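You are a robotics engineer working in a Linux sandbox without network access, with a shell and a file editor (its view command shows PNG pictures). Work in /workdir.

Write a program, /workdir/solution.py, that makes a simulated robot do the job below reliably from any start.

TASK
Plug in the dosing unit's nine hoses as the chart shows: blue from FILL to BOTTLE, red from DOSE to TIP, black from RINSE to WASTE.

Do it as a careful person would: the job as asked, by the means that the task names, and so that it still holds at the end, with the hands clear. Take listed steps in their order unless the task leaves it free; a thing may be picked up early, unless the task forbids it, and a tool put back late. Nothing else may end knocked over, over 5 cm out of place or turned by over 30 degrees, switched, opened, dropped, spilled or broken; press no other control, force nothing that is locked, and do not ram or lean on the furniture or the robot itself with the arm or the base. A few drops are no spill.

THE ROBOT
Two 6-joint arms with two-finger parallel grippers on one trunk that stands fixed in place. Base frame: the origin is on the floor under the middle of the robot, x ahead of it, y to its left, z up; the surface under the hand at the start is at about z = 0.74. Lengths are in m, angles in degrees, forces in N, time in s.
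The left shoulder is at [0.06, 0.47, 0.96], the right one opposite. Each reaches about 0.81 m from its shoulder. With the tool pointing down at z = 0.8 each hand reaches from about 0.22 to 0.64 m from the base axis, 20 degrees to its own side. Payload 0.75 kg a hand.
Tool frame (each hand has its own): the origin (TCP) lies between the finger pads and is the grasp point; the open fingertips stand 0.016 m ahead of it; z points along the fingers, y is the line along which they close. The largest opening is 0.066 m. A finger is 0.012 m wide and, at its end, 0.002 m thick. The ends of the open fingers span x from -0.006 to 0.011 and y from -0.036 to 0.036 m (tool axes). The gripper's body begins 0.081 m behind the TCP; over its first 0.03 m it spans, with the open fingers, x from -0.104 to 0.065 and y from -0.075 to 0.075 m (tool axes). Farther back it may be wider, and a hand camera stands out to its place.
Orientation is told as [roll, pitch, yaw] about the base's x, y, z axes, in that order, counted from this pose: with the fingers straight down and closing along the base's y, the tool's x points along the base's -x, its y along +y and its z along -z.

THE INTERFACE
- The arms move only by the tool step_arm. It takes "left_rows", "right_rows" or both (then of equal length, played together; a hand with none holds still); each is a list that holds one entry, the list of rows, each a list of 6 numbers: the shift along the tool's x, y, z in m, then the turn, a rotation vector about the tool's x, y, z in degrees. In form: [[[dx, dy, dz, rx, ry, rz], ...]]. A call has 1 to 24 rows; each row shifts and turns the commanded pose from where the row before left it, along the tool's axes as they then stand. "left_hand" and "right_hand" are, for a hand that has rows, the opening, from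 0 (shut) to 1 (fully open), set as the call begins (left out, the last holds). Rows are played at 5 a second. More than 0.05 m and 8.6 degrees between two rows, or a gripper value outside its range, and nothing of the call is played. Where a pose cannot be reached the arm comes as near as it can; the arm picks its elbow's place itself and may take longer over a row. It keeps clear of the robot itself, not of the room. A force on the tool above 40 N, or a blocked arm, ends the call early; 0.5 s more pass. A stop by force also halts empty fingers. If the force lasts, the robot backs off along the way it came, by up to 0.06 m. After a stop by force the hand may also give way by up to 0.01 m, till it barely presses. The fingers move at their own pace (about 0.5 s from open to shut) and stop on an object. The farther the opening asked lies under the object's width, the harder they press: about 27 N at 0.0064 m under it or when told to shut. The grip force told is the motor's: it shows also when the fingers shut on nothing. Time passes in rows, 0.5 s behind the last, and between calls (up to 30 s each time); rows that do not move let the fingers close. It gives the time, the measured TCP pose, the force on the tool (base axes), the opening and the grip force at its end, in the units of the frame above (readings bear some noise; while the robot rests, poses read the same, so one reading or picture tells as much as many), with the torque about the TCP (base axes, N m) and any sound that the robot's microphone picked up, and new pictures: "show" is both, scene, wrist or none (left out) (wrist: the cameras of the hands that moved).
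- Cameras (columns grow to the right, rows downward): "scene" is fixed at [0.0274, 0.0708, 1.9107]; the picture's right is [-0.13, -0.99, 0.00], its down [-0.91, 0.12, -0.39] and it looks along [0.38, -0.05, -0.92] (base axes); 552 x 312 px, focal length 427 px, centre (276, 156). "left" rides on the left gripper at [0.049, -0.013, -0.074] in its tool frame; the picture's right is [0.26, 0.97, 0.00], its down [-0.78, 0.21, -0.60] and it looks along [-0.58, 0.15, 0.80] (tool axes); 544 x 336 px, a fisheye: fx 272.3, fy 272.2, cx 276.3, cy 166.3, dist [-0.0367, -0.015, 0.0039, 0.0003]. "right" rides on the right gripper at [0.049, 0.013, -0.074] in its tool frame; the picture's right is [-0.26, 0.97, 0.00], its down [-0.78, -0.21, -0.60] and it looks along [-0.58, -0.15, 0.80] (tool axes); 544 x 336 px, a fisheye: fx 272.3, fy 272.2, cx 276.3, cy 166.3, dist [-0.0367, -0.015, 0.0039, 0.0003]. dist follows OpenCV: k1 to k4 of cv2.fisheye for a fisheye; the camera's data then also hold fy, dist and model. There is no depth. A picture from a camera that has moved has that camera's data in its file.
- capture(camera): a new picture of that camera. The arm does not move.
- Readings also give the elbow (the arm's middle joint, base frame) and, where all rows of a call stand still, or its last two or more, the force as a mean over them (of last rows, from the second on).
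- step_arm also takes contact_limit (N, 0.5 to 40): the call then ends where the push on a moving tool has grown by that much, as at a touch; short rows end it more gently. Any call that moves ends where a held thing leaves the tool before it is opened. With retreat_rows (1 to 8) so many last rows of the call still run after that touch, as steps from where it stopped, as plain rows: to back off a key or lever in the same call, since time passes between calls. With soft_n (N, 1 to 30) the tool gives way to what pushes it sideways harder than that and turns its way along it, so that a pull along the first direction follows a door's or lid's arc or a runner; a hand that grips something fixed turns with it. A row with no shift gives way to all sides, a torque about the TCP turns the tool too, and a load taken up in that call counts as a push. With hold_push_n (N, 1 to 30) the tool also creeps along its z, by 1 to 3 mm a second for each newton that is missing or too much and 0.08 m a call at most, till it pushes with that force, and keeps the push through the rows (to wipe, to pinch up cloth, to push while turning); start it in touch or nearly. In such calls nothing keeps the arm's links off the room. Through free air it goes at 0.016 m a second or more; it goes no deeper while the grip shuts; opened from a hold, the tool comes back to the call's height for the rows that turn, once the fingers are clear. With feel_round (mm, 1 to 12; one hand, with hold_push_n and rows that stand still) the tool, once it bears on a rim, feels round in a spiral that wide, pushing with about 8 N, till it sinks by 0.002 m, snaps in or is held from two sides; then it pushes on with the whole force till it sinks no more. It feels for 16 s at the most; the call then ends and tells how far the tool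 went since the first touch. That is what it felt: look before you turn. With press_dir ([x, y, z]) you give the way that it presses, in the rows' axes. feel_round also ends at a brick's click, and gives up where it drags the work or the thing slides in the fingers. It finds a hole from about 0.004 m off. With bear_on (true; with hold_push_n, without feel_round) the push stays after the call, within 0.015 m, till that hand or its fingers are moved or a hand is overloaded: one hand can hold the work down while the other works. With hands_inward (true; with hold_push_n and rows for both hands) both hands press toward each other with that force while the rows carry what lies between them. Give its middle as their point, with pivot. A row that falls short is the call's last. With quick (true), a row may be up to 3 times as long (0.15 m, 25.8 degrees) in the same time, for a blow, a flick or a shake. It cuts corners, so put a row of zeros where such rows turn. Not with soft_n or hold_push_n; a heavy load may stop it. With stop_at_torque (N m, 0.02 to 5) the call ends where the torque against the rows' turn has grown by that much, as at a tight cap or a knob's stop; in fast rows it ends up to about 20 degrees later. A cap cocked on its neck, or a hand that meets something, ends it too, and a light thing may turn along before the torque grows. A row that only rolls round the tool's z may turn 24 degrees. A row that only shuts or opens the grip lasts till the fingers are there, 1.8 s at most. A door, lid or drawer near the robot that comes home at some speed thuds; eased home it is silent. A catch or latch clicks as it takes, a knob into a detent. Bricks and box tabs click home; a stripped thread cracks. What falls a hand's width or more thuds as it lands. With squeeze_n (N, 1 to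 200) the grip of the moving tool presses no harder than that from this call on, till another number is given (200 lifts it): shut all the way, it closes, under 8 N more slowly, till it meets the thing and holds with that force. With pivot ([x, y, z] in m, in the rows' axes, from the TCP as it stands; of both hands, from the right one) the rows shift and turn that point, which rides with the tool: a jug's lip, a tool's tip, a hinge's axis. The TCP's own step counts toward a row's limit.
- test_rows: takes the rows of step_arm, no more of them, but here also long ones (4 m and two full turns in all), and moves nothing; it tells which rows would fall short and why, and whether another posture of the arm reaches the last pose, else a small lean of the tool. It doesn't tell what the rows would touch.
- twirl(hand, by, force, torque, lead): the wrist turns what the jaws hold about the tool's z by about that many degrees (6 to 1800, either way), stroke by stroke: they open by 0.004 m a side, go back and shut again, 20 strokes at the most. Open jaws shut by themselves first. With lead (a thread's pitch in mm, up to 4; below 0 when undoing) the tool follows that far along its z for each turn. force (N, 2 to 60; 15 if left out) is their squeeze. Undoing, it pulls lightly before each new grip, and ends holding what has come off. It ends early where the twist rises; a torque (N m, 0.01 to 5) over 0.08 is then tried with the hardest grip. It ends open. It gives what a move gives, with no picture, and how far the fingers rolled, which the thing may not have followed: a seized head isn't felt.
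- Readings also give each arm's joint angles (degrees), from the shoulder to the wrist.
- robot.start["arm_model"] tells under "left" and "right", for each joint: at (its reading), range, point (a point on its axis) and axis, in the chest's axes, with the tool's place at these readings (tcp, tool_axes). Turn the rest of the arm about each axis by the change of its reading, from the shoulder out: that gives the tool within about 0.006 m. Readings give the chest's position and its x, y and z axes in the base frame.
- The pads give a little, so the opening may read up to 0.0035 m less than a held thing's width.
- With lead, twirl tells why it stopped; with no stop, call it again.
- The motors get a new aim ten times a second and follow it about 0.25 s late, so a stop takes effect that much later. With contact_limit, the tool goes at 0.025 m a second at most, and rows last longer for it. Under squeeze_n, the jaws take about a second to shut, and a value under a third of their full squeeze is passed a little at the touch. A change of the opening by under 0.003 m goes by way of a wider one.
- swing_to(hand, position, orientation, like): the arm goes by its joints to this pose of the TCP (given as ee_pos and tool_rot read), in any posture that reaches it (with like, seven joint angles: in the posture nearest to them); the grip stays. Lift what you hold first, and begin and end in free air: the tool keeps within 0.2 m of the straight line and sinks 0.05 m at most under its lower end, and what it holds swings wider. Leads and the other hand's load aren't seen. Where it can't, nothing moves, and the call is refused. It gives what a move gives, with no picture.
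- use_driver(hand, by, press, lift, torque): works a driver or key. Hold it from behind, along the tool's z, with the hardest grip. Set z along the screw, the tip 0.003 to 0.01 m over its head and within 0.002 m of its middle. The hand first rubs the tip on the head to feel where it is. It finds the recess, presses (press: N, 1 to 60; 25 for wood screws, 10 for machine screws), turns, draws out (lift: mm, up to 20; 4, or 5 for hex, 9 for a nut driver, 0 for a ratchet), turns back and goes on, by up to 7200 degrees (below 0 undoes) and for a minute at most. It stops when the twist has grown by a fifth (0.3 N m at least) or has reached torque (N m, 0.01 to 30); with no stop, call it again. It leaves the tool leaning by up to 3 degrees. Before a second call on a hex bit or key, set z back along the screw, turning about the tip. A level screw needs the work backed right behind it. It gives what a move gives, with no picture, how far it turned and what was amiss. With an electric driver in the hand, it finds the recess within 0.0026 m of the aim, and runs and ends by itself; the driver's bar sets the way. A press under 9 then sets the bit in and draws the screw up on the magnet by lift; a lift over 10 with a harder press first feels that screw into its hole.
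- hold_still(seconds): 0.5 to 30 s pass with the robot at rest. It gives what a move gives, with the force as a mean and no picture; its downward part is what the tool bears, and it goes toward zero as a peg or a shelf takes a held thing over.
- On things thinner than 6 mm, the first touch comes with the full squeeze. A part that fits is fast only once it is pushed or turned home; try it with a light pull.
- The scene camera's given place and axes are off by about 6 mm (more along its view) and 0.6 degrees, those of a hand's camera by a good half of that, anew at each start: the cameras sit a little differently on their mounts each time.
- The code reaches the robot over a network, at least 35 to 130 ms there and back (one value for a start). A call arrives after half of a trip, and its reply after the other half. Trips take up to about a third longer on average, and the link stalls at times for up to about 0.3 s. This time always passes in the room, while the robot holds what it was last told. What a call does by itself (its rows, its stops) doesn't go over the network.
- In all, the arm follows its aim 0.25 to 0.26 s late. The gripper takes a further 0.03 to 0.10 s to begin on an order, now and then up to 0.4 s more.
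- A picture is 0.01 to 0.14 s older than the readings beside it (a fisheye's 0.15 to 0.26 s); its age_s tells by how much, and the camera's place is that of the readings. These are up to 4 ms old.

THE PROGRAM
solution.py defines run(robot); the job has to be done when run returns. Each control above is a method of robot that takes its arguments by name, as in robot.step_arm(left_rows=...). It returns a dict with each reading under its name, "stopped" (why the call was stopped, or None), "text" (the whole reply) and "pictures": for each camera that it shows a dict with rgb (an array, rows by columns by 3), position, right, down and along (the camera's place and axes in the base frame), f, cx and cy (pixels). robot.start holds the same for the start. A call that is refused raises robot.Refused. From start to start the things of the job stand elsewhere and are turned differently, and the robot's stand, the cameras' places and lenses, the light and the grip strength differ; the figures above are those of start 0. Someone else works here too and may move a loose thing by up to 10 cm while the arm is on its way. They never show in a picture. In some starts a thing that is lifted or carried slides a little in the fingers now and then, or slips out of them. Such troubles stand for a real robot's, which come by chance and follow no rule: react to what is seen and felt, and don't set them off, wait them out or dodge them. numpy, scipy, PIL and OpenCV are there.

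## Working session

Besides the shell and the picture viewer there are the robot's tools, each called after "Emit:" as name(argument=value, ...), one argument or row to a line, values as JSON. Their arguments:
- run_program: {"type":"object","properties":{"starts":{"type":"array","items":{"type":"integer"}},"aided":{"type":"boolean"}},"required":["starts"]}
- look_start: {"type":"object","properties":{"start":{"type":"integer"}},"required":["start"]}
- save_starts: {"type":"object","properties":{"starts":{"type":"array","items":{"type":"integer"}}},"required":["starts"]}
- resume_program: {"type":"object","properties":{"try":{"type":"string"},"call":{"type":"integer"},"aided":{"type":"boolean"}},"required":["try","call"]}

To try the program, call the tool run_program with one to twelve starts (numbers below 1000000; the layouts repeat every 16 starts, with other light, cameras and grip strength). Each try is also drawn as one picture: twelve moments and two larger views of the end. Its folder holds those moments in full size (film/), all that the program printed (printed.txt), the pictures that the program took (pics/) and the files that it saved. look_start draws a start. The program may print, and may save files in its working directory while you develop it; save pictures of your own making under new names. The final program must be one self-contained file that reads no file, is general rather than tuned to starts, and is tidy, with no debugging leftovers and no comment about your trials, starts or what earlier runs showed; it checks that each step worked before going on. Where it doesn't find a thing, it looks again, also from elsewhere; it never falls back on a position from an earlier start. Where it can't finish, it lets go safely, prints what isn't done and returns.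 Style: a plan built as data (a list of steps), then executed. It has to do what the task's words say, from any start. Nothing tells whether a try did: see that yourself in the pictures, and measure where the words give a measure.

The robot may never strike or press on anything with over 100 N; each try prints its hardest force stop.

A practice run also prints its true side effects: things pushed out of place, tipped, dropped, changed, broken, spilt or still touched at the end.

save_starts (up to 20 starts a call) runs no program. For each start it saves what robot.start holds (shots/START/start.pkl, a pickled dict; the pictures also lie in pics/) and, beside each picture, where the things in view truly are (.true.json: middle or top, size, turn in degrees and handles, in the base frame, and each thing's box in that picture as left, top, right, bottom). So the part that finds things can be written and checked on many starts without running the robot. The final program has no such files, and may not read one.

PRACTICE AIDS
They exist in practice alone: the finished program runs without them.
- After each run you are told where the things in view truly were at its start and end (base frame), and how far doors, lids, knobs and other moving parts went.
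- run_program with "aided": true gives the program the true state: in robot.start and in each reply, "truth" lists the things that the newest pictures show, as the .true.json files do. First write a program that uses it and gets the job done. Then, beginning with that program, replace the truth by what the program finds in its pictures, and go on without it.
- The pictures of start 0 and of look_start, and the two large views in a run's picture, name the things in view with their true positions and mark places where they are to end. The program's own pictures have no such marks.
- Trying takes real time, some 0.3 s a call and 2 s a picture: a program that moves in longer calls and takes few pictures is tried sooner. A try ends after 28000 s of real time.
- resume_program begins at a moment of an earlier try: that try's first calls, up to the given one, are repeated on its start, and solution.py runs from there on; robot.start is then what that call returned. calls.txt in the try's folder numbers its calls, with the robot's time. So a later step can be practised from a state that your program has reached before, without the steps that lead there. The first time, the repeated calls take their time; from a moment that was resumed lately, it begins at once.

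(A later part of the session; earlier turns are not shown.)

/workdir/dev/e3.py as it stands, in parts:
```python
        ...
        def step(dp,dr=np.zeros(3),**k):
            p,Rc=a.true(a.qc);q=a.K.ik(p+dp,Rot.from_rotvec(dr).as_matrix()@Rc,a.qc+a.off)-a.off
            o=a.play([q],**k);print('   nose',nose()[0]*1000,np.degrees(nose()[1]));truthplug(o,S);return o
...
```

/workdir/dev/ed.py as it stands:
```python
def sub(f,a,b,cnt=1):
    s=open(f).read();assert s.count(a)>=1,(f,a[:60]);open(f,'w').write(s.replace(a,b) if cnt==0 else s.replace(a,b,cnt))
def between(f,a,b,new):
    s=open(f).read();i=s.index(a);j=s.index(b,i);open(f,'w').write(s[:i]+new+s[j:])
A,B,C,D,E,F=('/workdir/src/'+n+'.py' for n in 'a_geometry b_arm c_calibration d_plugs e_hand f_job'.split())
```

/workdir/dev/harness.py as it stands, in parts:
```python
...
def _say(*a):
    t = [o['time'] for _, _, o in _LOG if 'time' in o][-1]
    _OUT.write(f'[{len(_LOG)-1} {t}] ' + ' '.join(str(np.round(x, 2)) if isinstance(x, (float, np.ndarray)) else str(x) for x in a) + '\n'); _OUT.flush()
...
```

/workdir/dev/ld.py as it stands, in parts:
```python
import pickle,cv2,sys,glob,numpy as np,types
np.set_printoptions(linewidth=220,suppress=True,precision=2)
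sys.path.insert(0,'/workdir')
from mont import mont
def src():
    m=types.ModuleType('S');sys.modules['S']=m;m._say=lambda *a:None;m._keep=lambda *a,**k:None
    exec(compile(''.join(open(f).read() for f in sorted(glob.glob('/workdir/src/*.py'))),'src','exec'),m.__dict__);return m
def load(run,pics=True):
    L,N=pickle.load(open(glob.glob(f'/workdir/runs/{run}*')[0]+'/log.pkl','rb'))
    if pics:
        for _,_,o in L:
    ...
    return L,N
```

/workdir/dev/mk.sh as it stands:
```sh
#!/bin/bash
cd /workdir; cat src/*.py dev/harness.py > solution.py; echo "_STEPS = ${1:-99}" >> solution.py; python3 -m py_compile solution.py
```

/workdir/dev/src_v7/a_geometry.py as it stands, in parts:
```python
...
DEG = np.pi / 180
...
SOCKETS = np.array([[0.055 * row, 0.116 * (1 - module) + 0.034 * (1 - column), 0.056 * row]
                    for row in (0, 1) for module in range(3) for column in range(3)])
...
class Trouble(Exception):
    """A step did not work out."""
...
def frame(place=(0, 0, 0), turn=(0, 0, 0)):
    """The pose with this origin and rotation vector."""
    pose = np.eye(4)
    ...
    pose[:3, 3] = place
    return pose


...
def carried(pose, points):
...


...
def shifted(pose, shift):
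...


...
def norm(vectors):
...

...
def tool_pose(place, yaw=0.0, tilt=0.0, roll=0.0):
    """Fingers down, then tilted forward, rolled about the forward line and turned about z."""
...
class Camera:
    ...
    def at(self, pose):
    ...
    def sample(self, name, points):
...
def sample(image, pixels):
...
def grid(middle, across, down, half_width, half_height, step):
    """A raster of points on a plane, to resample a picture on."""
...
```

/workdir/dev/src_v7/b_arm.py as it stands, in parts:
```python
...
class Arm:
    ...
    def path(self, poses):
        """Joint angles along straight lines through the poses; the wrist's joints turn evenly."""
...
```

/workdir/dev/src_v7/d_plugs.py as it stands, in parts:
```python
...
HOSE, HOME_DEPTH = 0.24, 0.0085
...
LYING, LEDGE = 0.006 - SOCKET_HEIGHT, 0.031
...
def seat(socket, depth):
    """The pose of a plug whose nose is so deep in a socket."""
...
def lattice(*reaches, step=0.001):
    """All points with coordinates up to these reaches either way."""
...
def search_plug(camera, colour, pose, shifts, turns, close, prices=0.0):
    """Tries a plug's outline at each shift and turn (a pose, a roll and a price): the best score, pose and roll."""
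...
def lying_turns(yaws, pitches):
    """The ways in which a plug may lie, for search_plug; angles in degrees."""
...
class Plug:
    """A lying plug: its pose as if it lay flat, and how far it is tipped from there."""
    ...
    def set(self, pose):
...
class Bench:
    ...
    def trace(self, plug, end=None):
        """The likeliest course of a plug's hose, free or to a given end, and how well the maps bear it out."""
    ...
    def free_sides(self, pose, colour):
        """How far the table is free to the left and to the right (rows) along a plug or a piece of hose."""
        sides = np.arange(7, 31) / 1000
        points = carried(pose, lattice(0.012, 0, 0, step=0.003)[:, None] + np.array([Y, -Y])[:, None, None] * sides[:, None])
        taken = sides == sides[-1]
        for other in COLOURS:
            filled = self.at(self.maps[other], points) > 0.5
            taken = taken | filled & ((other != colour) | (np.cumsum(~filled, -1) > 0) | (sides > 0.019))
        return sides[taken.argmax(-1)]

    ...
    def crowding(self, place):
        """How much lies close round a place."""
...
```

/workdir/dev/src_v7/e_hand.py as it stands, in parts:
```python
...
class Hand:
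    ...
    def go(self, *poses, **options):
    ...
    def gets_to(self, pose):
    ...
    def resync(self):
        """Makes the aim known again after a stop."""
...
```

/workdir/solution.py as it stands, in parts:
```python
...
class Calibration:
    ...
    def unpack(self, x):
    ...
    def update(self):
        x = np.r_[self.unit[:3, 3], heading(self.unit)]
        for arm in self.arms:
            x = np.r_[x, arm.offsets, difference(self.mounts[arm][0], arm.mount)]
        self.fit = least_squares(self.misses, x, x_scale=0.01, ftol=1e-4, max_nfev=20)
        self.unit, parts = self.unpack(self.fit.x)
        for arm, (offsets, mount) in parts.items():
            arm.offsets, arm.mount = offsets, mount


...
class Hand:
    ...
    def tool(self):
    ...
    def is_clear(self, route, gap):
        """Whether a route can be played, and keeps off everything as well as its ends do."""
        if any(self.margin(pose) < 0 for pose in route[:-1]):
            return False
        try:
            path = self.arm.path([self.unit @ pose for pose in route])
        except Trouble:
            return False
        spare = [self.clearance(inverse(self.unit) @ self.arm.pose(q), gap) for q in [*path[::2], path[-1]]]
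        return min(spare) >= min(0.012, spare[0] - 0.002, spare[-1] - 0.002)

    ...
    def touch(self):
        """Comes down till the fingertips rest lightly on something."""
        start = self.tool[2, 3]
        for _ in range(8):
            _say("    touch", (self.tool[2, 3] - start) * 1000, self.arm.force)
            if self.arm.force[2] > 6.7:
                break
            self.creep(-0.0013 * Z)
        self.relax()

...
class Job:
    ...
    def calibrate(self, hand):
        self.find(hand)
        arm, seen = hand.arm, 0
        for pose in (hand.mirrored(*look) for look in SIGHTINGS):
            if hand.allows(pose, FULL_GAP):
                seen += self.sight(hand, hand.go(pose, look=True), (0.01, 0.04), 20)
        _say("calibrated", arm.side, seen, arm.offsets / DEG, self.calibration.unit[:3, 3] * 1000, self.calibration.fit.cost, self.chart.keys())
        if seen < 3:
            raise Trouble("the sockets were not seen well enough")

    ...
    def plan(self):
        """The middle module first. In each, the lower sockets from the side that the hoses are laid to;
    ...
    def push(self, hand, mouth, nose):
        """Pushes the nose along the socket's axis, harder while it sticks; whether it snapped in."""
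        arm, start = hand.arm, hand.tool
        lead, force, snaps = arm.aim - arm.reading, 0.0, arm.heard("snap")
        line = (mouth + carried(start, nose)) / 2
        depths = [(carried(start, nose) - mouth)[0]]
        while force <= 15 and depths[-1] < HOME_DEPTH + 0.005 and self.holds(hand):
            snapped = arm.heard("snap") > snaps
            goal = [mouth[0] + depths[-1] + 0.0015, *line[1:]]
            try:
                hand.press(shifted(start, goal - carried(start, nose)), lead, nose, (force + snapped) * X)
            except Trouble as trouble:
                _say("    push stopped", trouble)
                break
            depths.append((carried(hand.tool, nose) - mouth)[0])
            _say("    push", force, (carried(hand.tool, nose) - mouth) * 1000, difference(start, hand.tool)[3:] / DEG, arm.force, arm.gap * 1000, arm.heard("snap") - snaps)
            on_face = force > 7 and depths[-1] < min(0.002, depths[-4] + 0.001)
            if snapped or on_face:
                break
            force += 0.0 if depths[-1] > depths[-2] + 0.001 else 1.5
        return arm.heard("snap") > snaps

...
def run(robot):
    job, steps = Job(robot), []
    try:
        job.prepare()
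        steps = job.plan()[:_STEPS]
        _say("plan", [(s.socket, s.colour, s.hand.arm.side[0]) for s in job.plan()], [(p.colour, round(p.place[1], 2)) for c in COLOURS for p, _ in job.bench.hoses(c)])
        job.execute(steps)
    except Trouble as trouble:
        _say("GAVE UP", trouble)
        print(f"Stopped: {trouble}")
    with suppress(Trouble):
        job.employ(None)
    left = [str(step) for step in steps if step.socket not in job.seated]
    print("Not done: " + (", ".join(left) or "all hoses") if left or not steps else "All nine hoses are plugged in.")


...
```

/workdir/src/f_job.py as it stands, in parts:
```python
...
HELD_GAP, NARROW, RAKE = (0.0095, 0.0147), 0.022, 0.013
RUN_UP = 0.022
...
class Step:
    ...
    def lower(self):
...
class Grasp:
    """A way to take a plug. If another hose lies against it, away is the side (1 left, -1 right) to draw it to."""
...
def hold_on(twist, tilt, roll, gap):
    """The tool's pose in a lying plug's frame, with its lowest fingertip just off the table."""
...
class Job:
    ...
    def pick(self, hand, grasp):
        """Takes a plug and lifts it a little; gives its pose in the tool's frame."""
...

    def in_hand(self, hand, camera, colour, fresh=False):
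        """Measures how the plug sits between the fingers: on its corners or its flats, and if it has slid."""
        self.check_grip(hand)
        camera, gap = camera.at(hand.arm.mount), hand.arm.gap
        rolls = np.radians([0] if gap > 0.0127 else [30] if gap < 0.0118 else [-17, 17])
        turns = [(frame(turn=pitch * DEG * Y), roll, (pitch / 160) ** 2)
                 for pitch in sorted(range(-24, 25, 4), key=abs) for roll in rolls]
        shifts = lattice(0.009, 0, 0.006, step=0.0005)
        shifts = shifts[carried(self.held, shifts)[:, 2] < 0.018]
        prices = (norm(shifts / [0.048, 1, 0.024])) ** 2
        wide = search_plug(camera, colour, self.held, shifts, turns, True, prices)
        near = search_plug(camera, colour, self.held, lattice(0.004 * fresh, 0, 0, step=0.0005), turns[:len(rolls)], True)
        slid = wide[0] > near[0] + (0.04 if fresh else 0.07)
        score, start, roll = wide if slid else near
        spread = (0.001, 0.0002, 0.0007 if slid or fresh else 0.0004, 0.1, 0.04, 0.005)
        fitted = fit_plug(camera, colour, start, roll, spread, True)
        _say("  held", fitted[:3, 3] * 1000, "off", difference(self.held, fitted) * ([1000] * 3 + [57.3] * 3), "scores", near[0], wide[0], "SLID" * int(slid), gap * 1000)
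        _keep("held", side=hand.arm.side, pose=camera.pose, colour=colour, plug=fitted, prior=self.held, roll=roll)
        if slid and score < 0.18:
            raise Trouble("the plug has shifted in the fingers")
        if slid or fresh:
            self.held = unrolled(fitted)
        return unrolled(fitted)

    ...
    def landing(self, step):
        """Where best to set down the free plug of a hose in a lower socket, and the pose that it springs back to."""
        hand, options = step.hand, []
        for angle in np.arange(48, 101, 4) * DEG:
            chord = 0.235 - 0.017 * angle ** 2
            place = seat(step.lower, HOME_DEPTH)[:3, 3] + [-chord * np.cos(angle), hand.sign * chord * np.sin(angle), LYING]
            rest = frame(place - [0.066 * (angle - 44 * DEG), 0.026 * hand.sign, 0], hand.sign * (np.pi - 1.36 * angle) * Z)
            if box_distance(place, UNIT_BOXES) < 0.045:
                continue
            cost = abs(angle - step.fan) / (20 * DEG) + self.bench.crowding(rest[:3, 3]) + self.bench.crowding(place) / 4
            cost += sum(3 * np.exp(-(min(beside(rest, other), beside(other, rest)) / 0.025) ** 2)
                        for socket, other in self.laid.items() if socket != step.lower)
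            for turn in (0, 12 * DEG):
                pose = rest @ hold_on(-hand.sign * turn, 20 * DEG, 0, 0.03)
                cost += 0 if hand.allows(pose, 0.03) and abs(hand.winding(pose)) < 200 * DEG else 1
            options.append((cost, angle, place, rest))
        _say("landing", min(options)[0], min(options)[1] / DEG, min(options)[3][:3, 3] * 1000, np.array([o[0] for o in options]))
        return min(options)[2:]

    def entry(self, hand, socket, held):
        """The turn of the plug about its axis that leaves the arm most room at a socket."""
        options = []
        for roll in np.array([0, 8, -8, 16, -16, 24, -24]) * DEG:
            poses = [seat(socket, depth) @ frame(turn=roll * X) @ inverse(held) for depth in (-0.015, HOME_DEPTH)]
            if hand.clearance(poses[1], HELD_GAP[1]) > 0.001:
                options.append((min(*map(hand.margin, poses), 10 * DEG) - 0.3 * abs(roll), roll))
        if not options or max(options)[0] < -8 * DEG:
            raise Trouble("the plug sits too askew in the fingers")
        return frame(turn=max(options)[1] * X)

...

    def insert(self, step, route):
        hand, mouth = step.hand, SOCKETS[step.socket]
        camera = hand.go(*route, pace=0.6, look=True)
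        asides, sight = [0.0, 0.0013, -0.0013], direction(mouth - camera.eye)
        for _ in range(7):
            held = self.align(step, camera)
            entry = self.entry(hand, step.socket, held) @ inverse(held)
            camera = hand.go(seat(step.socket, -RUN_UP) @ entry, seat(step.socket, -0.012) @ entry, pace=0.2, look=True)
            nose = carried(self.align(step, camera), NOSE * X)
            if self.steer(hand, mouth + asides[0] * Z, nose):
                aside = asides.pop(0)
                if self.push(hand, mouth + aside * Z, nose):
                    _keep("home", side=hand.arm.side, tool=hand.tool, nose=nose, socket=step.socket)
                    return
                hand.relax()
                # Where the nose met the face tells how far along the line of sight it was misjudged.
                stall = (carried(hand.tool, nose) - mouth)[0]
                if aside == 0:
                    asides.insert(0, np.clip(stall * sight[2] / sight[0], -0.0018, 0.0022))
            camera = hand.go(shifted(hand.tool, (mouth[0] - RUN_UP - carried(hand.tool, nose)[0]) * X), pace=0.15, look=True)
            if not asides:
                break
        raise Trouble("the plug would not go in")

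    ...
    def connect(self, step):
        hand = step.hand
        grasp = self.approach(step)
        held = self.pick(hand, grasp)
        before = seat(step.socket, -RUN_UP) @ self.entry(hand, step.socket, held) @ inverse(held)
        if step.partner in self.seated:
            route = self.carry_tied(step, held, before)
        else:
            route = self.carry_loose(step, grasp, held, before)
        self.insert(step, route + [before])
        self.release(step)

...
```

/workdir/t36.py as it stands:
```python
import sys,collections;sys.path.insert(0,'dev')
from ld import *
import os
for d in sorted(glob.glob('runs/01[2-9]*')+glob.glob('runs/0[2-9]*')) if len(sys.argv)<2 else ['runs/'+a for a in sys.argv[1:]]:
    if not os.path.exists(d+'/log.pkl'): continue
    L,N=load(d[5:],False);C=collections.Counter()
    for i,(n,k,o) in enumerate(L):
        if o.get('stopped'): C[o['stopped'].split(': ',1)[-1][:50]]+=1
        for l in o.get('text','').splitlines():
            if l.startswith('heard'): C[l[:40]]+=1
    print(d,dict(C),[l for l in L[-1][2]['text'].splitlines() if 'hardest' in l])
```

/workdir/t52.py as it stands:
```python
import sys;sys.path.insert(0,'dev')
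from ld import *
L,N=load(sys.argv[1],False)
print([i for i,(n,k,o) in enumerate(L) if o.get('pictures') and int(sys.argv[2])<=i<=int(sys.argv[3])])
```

View /workdir/v/a.png

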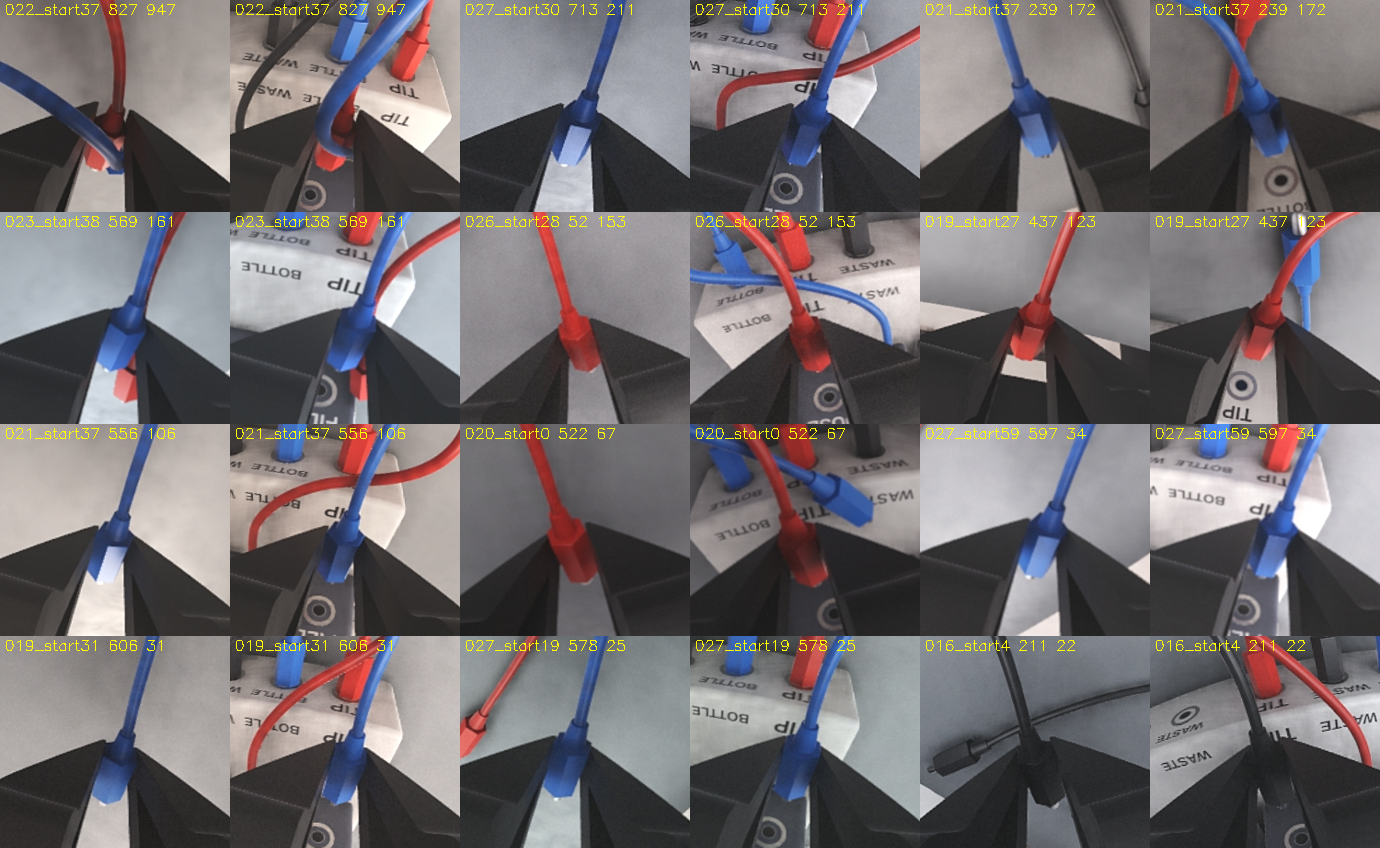

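```bash
cd /workdir && rm v/pairs.pkl && python3 - <<'EOF'
import sys; sys.path.insert(0,'dev')
from ed import *
sub(F,'''    def in_hand(self, hand, camera, colour, fresh=False):''','''    def check_alone(self, hand, colour, *cameras):
        """Makes sure that no red or blue hose has stayed at the held plug from one picture to another."""
        around = carried(self.held, grid(-0.006 * Z, X, Y, 0.03, 0.009, 0.0005))
        for other in {"red", "blue"} - {colour}:
            first, second = (camera.at(hand.arm.mount).sample(other, around) > 0.35 for camera in cameras)
            _say("  alone", other, (ndimage.maximum_filter(first, 9) & second).sum())
            if (ndimage.maximum_filter(first, 9) & second).sum() > 30:
                raise Trouble("another hose has come along with the plug")

    def in_hand(self, hand, camera, colour, fresh=False):''')
sub(F,'''    def insert(self, step, route):
        hand, mouth = step.hand, SOCKETS[step.socket]
        camera = hand.go(*route, pace=0.6, look=True)
''','''    def insert(self, step, camera):
        """Pushes the held plug in from before its socket; where it meets the face, tries a little higher or lower."""
        hand, mouth = step.hand, SOCKETS[step.socket]
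''')
sub(F,'''        held = self.pick(hand, grasp)
        before =''','''        held, lifted = self.pick(hand, grasp), hand.arm.camera()
        before =''')
sub(F,'''        self.insert(step, route + [before])
''','''        camera = hand.go(*route, before, pace=0.6, look=True)
        self.check_alone(hand, step.colour, lifted, camera)
        self.insert(step, camera)
''')
EOF
python3 dev/names.py; cat dev/x8.py | cut -c1-200 | head -60; cat dev/mkres.py dev/mkx.sh; grep -n "=====" runs/023_start38/dbg.txt | tail -8; sed -n 495,516p runs/023_start38/dbg.txt | cut -c1-160; sed -n 555,575p runs/023_start38/calls.txt | cut -c1-100
```

```text
undefined {} {}
unused []


import pickle, base64, zlib
_STATES = pickle.loads(zlib.decompress(base64.b64decode("eJztXQlcTVvbb1YKmXVNmV1jEpJhHRk2IkOUTJU6JCkazNxkJpkyXa7hml0zSaZ1SKkozWlAhTSnZCbf3nuttc+ps8/plNzX+3783t97d2fttffaa3rW8/yf//N4qe1UU1JWYv4t9+tICTY
def run(robot):
    now = robot.start
    st = _STATES[min(_STATES, key=lambda t: abs(t - now["time"]))]
    _say("resumed", st["name"], now["time"])
    robot.start = st["start"]
    job = Job(robot)
    for hand in job.hands:
        arm, a = hand.arm, st["arms"][hand.arm.side]
        arm.note(a["reply"]); arm.offsets = a["q"] - arm.reading
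        job.calibration.unit = arm.pose() @ inverse(a["tool"]); arm.mount = inverse(a["tool"]) @ a["pose"]
        arm.note(now); arm.aim = arm.reading; arm.synced = False
    plan = st["plan"]
    for m in range(3):
        job.chart[m] = {c: tuple(next(s % 3 for s, col, _ in plan if col == c and s % 9 // 3 == m and (s > 8) == up) for up in (False, True)) for c in COLOURS}
    job.hand_for = lambda m, c: job.hands[next(h for s, col, h in plan if col == c and s // 3 == m) == "r"]
    steps = job.plan()
    order = [s for s, _, _ in plan]; steps.sort(key=lambda s: order.index(s.socket))
    job.partners = {a: b for step in steps for a, b in ((step.socket, step.partner), (step.partner, step.socket))}
    job.seated = {s.socket: s.colour for s in steps if s.socket in st["seated"]}
    todo = [s for s in steps if s.socket not in job.seated][:st["n"]]
    job.busy = todo[0].hand
    job.busy.resync()
    for last in (False, True):
        for step in todo:
            if step.socket not in job.seated:
                job.attempt(step, last)
    job.inspect()
    print("left:", [str(s) for s in todo if s.socket not in job.seated])
"""mkres.py OUT RUN:CALL[:nsteps] ... -> experiment that continues from logged moments (picked by the start's time)"""
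import sys,re,glob,pickle,base64,zlib;sys.path.insert(0,'/workdir/dev')
from ld import *
states={}
for arg in sys.argv[2:]:
    run,call,*rest=arg.split(':'); call=int(call)
    L,N=load(run,False); st=dict(L[0][2]); st['pictures']={k:{a:b for a,b in p.items() if a!='png'} for k,p in st['pictures'].items()}
    st={k:v for k,v in st.items() if k!='text'}
    dbg=open(glob.glob(f'/workdir/runs/{run}*')[0]+'/dbg.txt').read()
    plan=eval(re.search(r'plan (\[.*?\)\]) \[',dbg)[1])
    arms={}
    for side in ('left','right'):
        c,k=[(c,k) for kind,c,k in N if kind=='look' and k['side']==side and (c<=call or side=='right' and c<40)][-1]
        lead=[k for kind,cc,k in N if kind=='lead' and cc==c][-1]
        arms[side]=dict(reply={a:b for a,b in L[c][2].items() if a not in('pictures','text')},q=lead['q'],tool=k['tool'],pose=k['pose'])
    seated=[k['socket'] for kind,c,k in N if kind=='home' and c<=call]
    states[round(L[call][2]['time'],1)]=dict(start=st,arms=arms,plan=plan,seated=seated,n=int(rest[0]) if rest else 1,name=arg)
blob=base64.b64encode(zlib.compress(pickle.dumps(states))).decode()
open(sys.argv[1],'w').write('''

import pickle, base64, zlib
_STATES = pickle.loads(zlib.decompress(base64.b64decode("%s")))
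def run(robot):
    now = robot.start
    st = _STATES[min(_STATES, key=lambda t: abs(t - now["time"]))]
    _say("resumed", st["name"], now["time"])
    robot.start = st["start"]
    job = Job(robot)
    for hand in job.hands:
        arm, a = hand.arm, st["arms"][hand.arm.side]
        arm.note(a["reply"]); arm.offsets = a["q"] - arm.reading
        job.calibration.unit = arm.pose() @ inverse(a["tool"]); arm.mount = inverse(a["tool"]) @ a["pose"]
        arm.note(now); arm.aim = arm.reading; arm.synced = False
    plan = st["plan"]
    for m in range(3):
        job.chart[m] = {c: tuple(next(s %% 3 for s, col, _ in plan if col == c and s %% 9 // 3 == m and (s > 8) == up) for up in (False, True)) for c in COLOURS}
    job.hand_for = lambda m, c: job.hands[next(h for s, col, h in plan if col == c and s // 3 == m) == "r"]
    steps = job.plan()
    order = [s for s, _, _ in plan]; steps.sort(key=lambda s: order.index(s.socket))
    job.partners = {a: b for step in steps for a, b in ((step.socket, step.partner), (step.partner, step.socket))}
    job.seated = {s.socket: s.colour for s in steps if s.socket in st["seated"]}
    todo = [s for s in steps if s.socket not in job.seated][:st["n"]]
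    job.busy = todo[0].hand
    job.busy.resync()
    for last in (False, True):
        for step in todo:
            if step.socket not in job.seated:
                job.attempt(step, last)
    job.inspect()
    print("left:", [str(s) for s in todo if s.socket not in job.seated])
''' % blob)
#!/bin/bash
cd /workdir; cat src/*.py $1 dev/harness.py > solution.py; echo "_STEPS = 99" >> solution.py; python3 -m py_compile solution.py
566:[619 1101.3] ===== red hose into ACID DOSE left
598:[653 1147.7] ===== blue hose into ACID FILL left
635:[681 1266.8] ===== blue hose into ACID FILL left
652:[704 1367.2] ===== blue hose into ACID FILL left
689:[731 1486.1] ===== blue hose into ACID FILL left
706:[753 1584.9] ===== blue hose into ACID FILL left
743:[780 1703.2] ===== blue hose into ACID FILL left
760:[802 1801.1] ===== blue hose into ACID FILL left
[545 923.2]     steer [-2.53 -0.46 -0.53]
[546 924.2]     push 0.0 [-1.51 -0.66 -0.19] [ 0.01 -0.1   0.02] [-10.3  11.4  -1.2] 12.9 0
[547 924.9]     push 0.0 [-0.81 -0.42 -0.21] [0.04 0.   0.1 ] [-9.6 11.3  0.5] 12.9 0
[548 925.7]     push 1.5 [-0.42 -0.54 -0.04] [0.27 0.21 0.17] [-11.6  10.7   0.5] 12.9 0
[549 926.5]     push 3.0 [ 1.11 -0.55  0.48] [0.11 0.09 0.01] [-11.4   8.8   1.6] 12.9 0
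[550 927.3]     push 3.0 [ 2.02 -0.47  0.37] [ 0.04  0.07 -0.17] [-15.9  14.4   0.3] 12.9 0
[551 928.1]     push 4.5 [ 2.81 -0.6   0.41] [-0.12  0.17 -0.07] [-18.4  14.4   1.3] 12.9 0
[552 928.8]     push 6.0 [ 3.32 -0.71  0.62] [-0.11  0.2   0.21] [-20.8  13.4   0.9] 12.9 0
[553 929.6]     push 7.5 [ 3.94 -0.73  0.75] [-0.17  0.08  0.04] [-21.6  15.2   1.3] 12.9 0
[554 930.4]     push 9.0 [ 6.43 -0.57  1.04] [-0.02 -0.31  0.18] [-16.5   7.6   0.8] 12.9 1
[555 931.3]     push 9.0 [ 7.85 -0.88  0.94] [-0.1  -0.29  0.47] [-23.3  11.2   0.8] 12.9 1
[558 936.2]   seated ['heard: snap', 'heard: snap']
[558 936.2] ===== blue hose into ACID FILL left
[558 936.2] hover [-137.7   283.25  -28.  ] 95.92 pitch 0.48 cost 1.68 gap 22.0
[560 944.6]   relocate [ 1.32 -0.04  0.  ] [-12.42   1.17   1.13] 0.43
[563 947.5]     touch 0.0 [-1.7  0.1  4.5]
[564 948.3]     touch -2.09 [-0.5 -0.3  2.2]
[565 949.1]     touch -2.98 [0.2 0.2 3.2]
[566 949.9]     touch -3.08 [ 0.5 -0.3  6.8]
[567 950.8]   down -0.37 [0.39 2.66 0.  ] [-0.4  0.4 -0.9]
[569 959.2]   held [-0.04  0.05  9.65] off [-0.41  0.05  2.78 -9.99  2.03  0.  ] scores 0.35 0.39 SLID 11.9
[570 964.6]   align 17 [0.25 0.28 0.21]
555 931.3 s step_arm
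556 932.5 s step_arm
557 933.8 s step_arm
558 936.2 s step_arm
559 941.3 s step_arm
560 944.6 s step_arm
561 945.8 s step_arm
562 946.5 s step_arm
563 947.5 s step_arm
564 948.3 s step_arm
565 949.1 s step_arm
566 949.9 s step_arm
567 950.8 s step_arm
568 956.8 s step_arm
569 959.2 s step_arm
570 964.6 s step_arm
571 967.3 s step_arm
572 968.3 s step_arm
573 969.1 s step_arm
574 969.9 s step_arm
575 970.7 s step_arm
```

```bash
cd /workdir && python3 dev/mkres.py dev/x9.py 023_start38:567:2 && python3 - <<'EOF'
import sys;sys.path.insert(0,'dev')
from ld import *
L,N=load('023_start38',False)
k=[k for kind,c,k in N if kind=='plug' and c==560][0]
s=open('dev/x9.py').read()
s=s.replace("    job.busy.resync()\n",f'''    pose = np.array({k['plug'].tolist()})
    def approach(step):
        del job.approach
        plug = Plug("blue").set(pose)
        return Grasp(plug, job.bench.trace(plug)[0], hold_on(0, 20 * DEG, 0, NARROW), NARROW, 0, 0)
    def straddle(hand, grasp):
        del job.straddle
    job.approach, job.straddle = approach, straddle
''')
open('dev/x9.py','w').write(s)
EOF
dev/mkx.sh dev/x9.py
```

```text
(no output)
```

Emit:
resume_program(
  try="023_start38",
  call=567,
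)

```text
start 38: the program ran to its end; ended at 1089 s after 88 calls; force stops 0; side effects: none; picture: runs/028_start38/film.png
truly, at the start (base frame, m): blue hose middle [0.513, 0.155, 0.743]; blue hose plug middle [0.394, 0.138, 0.746], turned 173.0 degrees; blue hose plug middle [0.632, 0.172, 0.746], turned -153.0 degrees; blue hose middle [0.51, -0.379, 0.743]; blue hose plug middle [0.39, -0.365, 0.746], turned 159.0 degrees; blue hose plug middle [0.629, -0.392, 0.746], turned -167.0 degrees; blue hose middle [0.554, 0.251, 0.745]; blue hose plug middle [0.434, 0.252, 0.746], turned 177.0 degrees; blue hose plug middle [0.674, 0.256, 0.746], turned -151.0 degrees; red hose middle [0.526, -0.535, 0.743]; red hose plug middle [0.406, -0.529, 0.746], turned 171.0 degrees; red hose plug middle [0.646, -0.541, 0.746], turned -172.0 degrees; red hose middle [0.399, 0.283, 0.743]; red hose plug middle [0.284, 0.246, 0.746], turned -122.0 degrees; red hose plug middle [0.514, 0.317, 0.746], turned -102.0 degrees; red hose middle [0.454, -0.253, 0.743]
truly, at the end (base frame, m): blue hose middle [0.431, 0.07, 0.793]; blue hose plug middle [0.463, 0.041, 0.776], turned -120.0 degrees; blue hose plug middle [0.518, 0.075, 0.831], turned -88.0 degrees; blue hose middle [0.435, -0.201, 0.805]; blue hose plug middle [0.518, -0.157, 0.831], turned -93.0 degrees; blue hose plug middle [0.463, -0.225, 0.775], turned -24.0 degrees; blue hose middle [0.431, -0.029, 0.796]; blue hose plug middle [0.463, -0.041, 0.776], turned 92.0 degrees; blue hose plug middle [0.518, -0.041, 0.831], turned -84.0 degrees; red hose middle [0.43, -0.202, 0.795]; red hose plug middle [0.463, -0.191, 0.776], turned 140.0 degrees; red hose plug middle [0.518, -0.191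, 0.831], turned 86.0 degrees; red hose middle [0.435, 0.074, 0.799]; red hose plug middle [0.518, 0.041, 0.831], turned 93.0 degrees; red hose plug middle [0.463, 0.075, 0.776], turned 117.0 degrees; red hose middle [0.432, -0.104, 0.802]
blue hose into ACID FILL: another hose has come along with the plug
left: []
```

```bash
cd /workdir; grep -v -E "steer|push|touch" runs/028_start38/dbg.txt | cut -c1-170 | head -60; python3 t36.py 028_start38; python3 t52.py 028_start38 0 60
```

```text
[0 950.8] resumed 023_start38:567:2 950.8
[0 950.8] ===== blue hose into ACID FILL left
[2 954.6]   held [ 0.57  0.07 11.43] off [ 0.02  0.07 -0.06 -4.07 -1.05  0.43] scores 0.37 0.37  12.9
[3 960.0]   alone red 177
[3 960.0] TROUBLE another hose has come along with the plug
[5 963.4] landing 0.1 68.0 [-119.71  285.69  -28.  ] [1.1 0.9 0.7 0.5 0.3 0.1 0.1 0.3 0.5 0.7 0.9 1.1 1.3 1.5]
[11 979.4] hover [-113.69  274.98  -28.  ] 83.92 pitch 0.58 cost 1.99 gap 22.0 away -1
[13 988.5]   relocate [0.4 0.1 0. ] [2.84 1.02 0.17] 0.52
[14 989.5]     rake [ 1.05 -3.06 14.85] [-5.4  5.9  2.9]
[14 989.5]     rake [ 1.05 -3.06 14.85] [-5.4  5.9  2.9]
[15 990.5]     rake [ 0.13 -4.61  6.39] [-4.   3.8  2.8]
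[15 990.5]     rake [ 0.13 -4.61  6.39] [-4.   3.8  2.8]
[16 991.4]     rake [ -0.91 -14.42   6.54] [-5.3  5.7  1.8]
[18 993.0]     rake [ -0.32 -13.55   5.94] [-3.9  4.9  1.8]
[19 993.0]   relocate [-1.45 -1.74  0.  ] [ 1.7   0.6  -7.53] 0.53
[29 1001.5]   down -0.08 [0.42 0.53 0.  ] [ 1.7 -2.4 -2.2]
[31 1005.2]   held [ 0.8   0.14 11.2 ] off [-1.12  0.14  0.3   1.17  0.18 -0.13] scores 0.44 0.46  12.9
[32 1010.0]   alone red 0
[32 1010.0]   align 20 [ 0.1  -0.04  0.52]
[32 1010.0]   held [ 0.64  0.15 11.31] off [ 0.19  0.01 -0.05  0.47 -0.61  0.05] scores 0.46 0.46  12.9
[33 1012.5]   align 27 [1.38 0.42 0.04]
[33 1012.5]   held [ 0.63  0.22 11.28] off [ 0.19  0.08 -0.02  1.19 -0.72  0.08] scores 0.47 0.47  12.9
[51 1029.5]   seated ['heard: snap']
[51 1029.5] ===== red hose into ACID DOSE left
[51 1029.5] hover [-127.38  305.69  -28.  ] 91.5 pitch 1.47 cost 0.12 gap 32.0 away 0
[53 1038.1]   relocate [-3.19 -0.01  2.43] [ 8.92 11.78  1.27] 0.45
[62 1045.9]   down -0.51 [ 2.62  3.02 -0.  ] [-0.8  1.4 -1.1]
[64 1049.6]   held [3.1  0.29 6.65] off [-1.31  0.29  1.24  2.5  -0.61  0.06] scores 0.45 0.46  11.5
[65 1055.2]   alone blue 0
[65 1055.2]   align 20 [0.33 0.13 0.71]
[65 1055.2]   held [3.11 0.28 6.47] off [-0.07 -0.    0.16  1.83  0.46  0.31] scores 0.43 0.43  11.5
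[66 1057.7]   align 25 [0.99 0.03 0.4 ]
[66 1057.7]   held [3.12 0.27 6.42] off [-0.1  -0.02  0.21  2.08  0.42  0.27] scores 0.42 0.43  11.5
[84 1075.0]   seated ['heard: snap', 'heard: snap']
[85 1077.4] inspect 0 0.4 True
[85 1077.4] inspect 1 0.12 True
[85 1077.4] inspect 2 0.36 True
[85 1077.4] inspect 9 0.18 True
[85 1077.4] inspect 10 0.35 True
[85 1077.4] inspect 11 0.43 True
[86 1080.2] inspect 3 0.1 True
[86 1080.2] inspect 4 0.46 True
[86 1080.2] inspect 5 0.33 True
[86 1080.2] inspect 12 0.06 True
[86 1080.2] inspect 13 0.13 True
[86 1080.2] inspect 14 0.44 True
[88 1088.6] inspect 6 0.43 True
[88 1088.6] inspect 7 0.28 True
[88 1088.6] inspect 8 0.19 True
[88 1088.6] inspect 15 0.26 True
[88 1088.6] inspect 16 0.19 True
[88 1088.6] inspect 17 0.55 True
[88 1088.6] wall 236.02 cpu 5.96
runs/028_start38 {'heard: snap': 2} []
[2, 3, 11, 12, 13, 19, 31, 32, 33, 52, 53]
```

```bash
cd /workdir && python3 - <<'EOF'
import sys; sys.path.insert(0,'dev')
from ed import *
sub(C,'''        self.fit = least_squares(self.misses, x, x_scale=0.01, ftol=1e-4, max_nfev=20)
        self.unit, parts = self.unpack(self.fit.x)
''','''        self.unit, parts = self.unpack(least_squares(self.misses, x, x_scale=0.01, ftol=1e-4, max_nfev=20).x)
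''')
sub(F,''', self.calibration.fit.cost, self.chart.keys())''',''', self.chart.keys())''')
sub(E,'''        start = self.tool[2, 3]
        for _ in range(8):
            _say("    touch", (self.tool[2, 3] - start) * 1000, self.arm.force)
''','''        for _ in range(8):
            _say("    touch", self.tool[2, 3] * 1000, self.arm.force)
''')
sub(F,'''            except Trouble as trouble:
                _say("    push stopped", trouble)
''','''            except Trouble:
                _say("    push stopped", arm.reply["stopped"])
''')
sub(F,'job.plan()[:_STEPS]','job.plan()')
EOF
cat > dev/final.py <<'EOF'
"""Builds the clean program from src/ (no logging)."""
import glob,re,ast,sys
text=''.join(open(f).read() for f in sorted(glob.glob('/workdir/src/*.py')))
lines=[l for l in text.split('\n') if not re.match(r'\s*_(say|keep)\(',l)]
out='\n'.join(lines).rstrip('\n')+'\n'
assert '_say' not in out and '_keep' not in out and '_STEPS' not in out
ast.parse(out)
open(sys.argv[1] if len(sys.argv)>1 else '/workdir/solution.py','w').write(out)
print(len(lines),'lines; longest',max(map(len,lines)),'; over 120:',sum(len(l)>120 for l in lines))
EOF
python3 dev/final.py dev/clean.py; awk 'length>120 {print FNR": "$0}' dev/clean.py; python3 dev/names.py; python3 -m pyflakes dev/clean.py 2>&1 | head; dev/mk.sh
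```

```text
1816 lines; longest 125 ; over 120: 10
853:                     score, pose, roll = search_plug(camera, colour, along @ frame(turn=flip * Z), lattice(reach, 0.007, 0),
926:         points = carried(pose, lattice(0.012, 0, 0, step=0.003)[:, None] + np.array([Y, -Y])[:, None, None] * sides[:, None])
993:         return tool_pose(np.multiply(place, [1, -self.sign, 1]), -self.sign * yaw * DEG, tilt * DEG, -self.sign * roll * DEG)
1389:             grasps = sorted((grasp for grasp in grasps if grasp and hand.gets_to(grasp.hover)), key=lambda grasp: grasp.cost)
1494:         near = search_plug(camera, colour, self.held, lattice(0.004 * fresh, 0, 0, step=0.0005), turns[:len(rolls)], True)
1512:             place = seat(step.lower, HOME_DEPTH)[:3, 3] + [-chord * np.cos(angle), hand.sign * chord * np.sin(angle), LYING]
1513:             rest = frame(place - [0.066 * (angle - 44 * DEG), 0.026 * hand.sign, 0], hand.sign * (np.pi - 1.36 * angle) * Z)
1516:             cost = abs(angle - step.fan) / (20 * DEG) + self.bench.crowding(rest[:3, 3]) + self.bench.crowding(place) / 4
1571:         near = [k for k in range(len(SOCKETS)) if k not in self.seated and norm(SOCKETS[k] - SOCKETS[step.socket]) < 0.13]
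1624:             camera = hand.go(shifted(hand.tool, (mouth[0] - RUN_UP - carried(hand.tool, nose)[0]) * X), pace=0.15, look=True)
undefined {} {}
unused []
python3.13: No module named pyflakes
```

```bash
cd /workdir && python3 - <<'EOF'
import sys; sys.path.insert(0,'dev')
from ed import *
sub(D,'''                    score, pose, roll = search_plug(camera, colour, along @ frame(turn=flip * Z), lattice(reach, 0.007, 0),
                                                    lying_turns((0, 5, -5, 10, -10), pitches), False)
''','''                    score, pose, roll = search_plug(camera, colour, along @ frame(turn=flip * Z), shifts, turns, False)
''')
sub(D,'''                options = []
                for flip in (0, np.pi):''','''                options, shifts, turns = [], lattice(reach, 0.007, 0), lying_turns((0, 5, -5, 10, -10), pitches)
                for flip in (0, np.pi):''')
sub(D,'''        sides = np.arange(7, 31) / 1000
        points = carried(pose, lattice(0.012, 0, 0, step=0.003)[:, None] + np.array([Y, -Y])[:, None, None] * sides[:, None])
''','''        sides, along = np.arange(7, 31) / 1000, lattice(0.012, 0, 0, step=0.003)
        points = carried(pose, along[:, None] + np.array([Y, -Y])[:, None, None] * sides[:, None])
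''')
sub(E,'''        return tool_pose(np.multiply(place, [1, -self.sign, 1]), -self.sign * yaw * DEG, tilt * DEG, -self.sign * roll * DEG)
''','''        flip = -self.sign
        return tool_pose(np.multiply(place, [1, flip, 1]), flip * yaw * DEG, tilt * DEG, flip * roll * DEG)
''')
sub(F,'''            grasps = sorted((grasp for grasp in grasps if grasp and hand.gets_to(grasp.hover)), key=lambda grasp: grasp.cost)
''','''            grasps = [grasp for grasp in grasps if grasp and hand.gets_to(grasp.hover)]
            grasps.sort(key=lambda grasp: grasp.cost)
''')
sub(F,'''        near = search_plug(camera, colour, self.held, lattice(0.004 * fresh, 0, 0, step=0.0005), turns[:len(rolls)], True)
''','''        lengthwise = lattice(0.004 * fresh, 0, 0, step=0.0005)
        near = search_plug(camera, colour, self.held, lengthwise, turns[:len(rolls)], True)
''')
sub(F,'''        hand, options = step.hand, []
        for angle in np.arange(48, 101, 4) * DEG:
            chord = 0.235 - 0.017 * angle ** 2
            place = seat(step.lower, HOME_DEPTH)[:3, 3] + [-chord * np.cos(angle), hand.sign * chord * np.sin(angle), LYING]
            rest = frame(place - [0.066 * (angle - 44 * DEG), 0.026 * hand.sign, 0], hand.sign * (np.pi - 1.36 * angle) * Z)
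''','''        hand, root, options = step.hand, seat(step.lower, HOME_DEPTH)[:3, 3], []
        for angle in np.arange(48, 101, 4) * DEG:
            chord, spring = 0.235 - 0.017 * angle ** 2, [0.066 * (angle - 44 * DEG), 0.026 * hand.sign, 0]
            place = root + [-chord * np.cos(angle), hand.sign * chord * np.sin(angle), LYING]
            rest = frame(place - spring, hand.sign * (np.pi - 1.36 * angle) * Z)
''')
sub(F,'''            cost = abs(angle - step.fan) / (20 * DEG) + self.bench.crowding(rest[:3, 3]) + self.bench.crowding(place) / 4
''','''            cost = abs(angle - step.fan) / (20 * DEG)
            cost += self.bench.crowding(rest[:3, 3]) + self.bench.crowding(place) / 4
''')
sub(F,'''        near = [k for k in range(len(SOCKETS)) if k not in self.seated and norm(SOCKETS[k] - SOCKETS[step.socket]) < 0.13]
''','''        distances = norm(SOCKETS - SOCKETS[step.socket])
        near = [k for k, distance in enumerate(distances) if distance < 0.13 and k not in self.seated]
''')
sub(F,'''            camera = hand.go(shifted(hand.tool, (mouth[0] - RUN_UP - carried(hand.tool, nose)[0]) * X), pace=0.15, look=True)
''','''            back = mouth[0] - RUN_UP - carried(hand.tool, nose)[0]
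            camera = hand.go(shifted(hand.tool, back * X), pace=0.15, look=True)
''')
EOF
python3 dev/final.py dev/clean.py; python3 dev/names.py; dev/mk.sh; rm -rf dev/src_v7; cp -r src dev/src_v7
```

```text
1821 lines; longest 120 ; over 120: 0
undefined {} {}
unused ['_STEPS']
```

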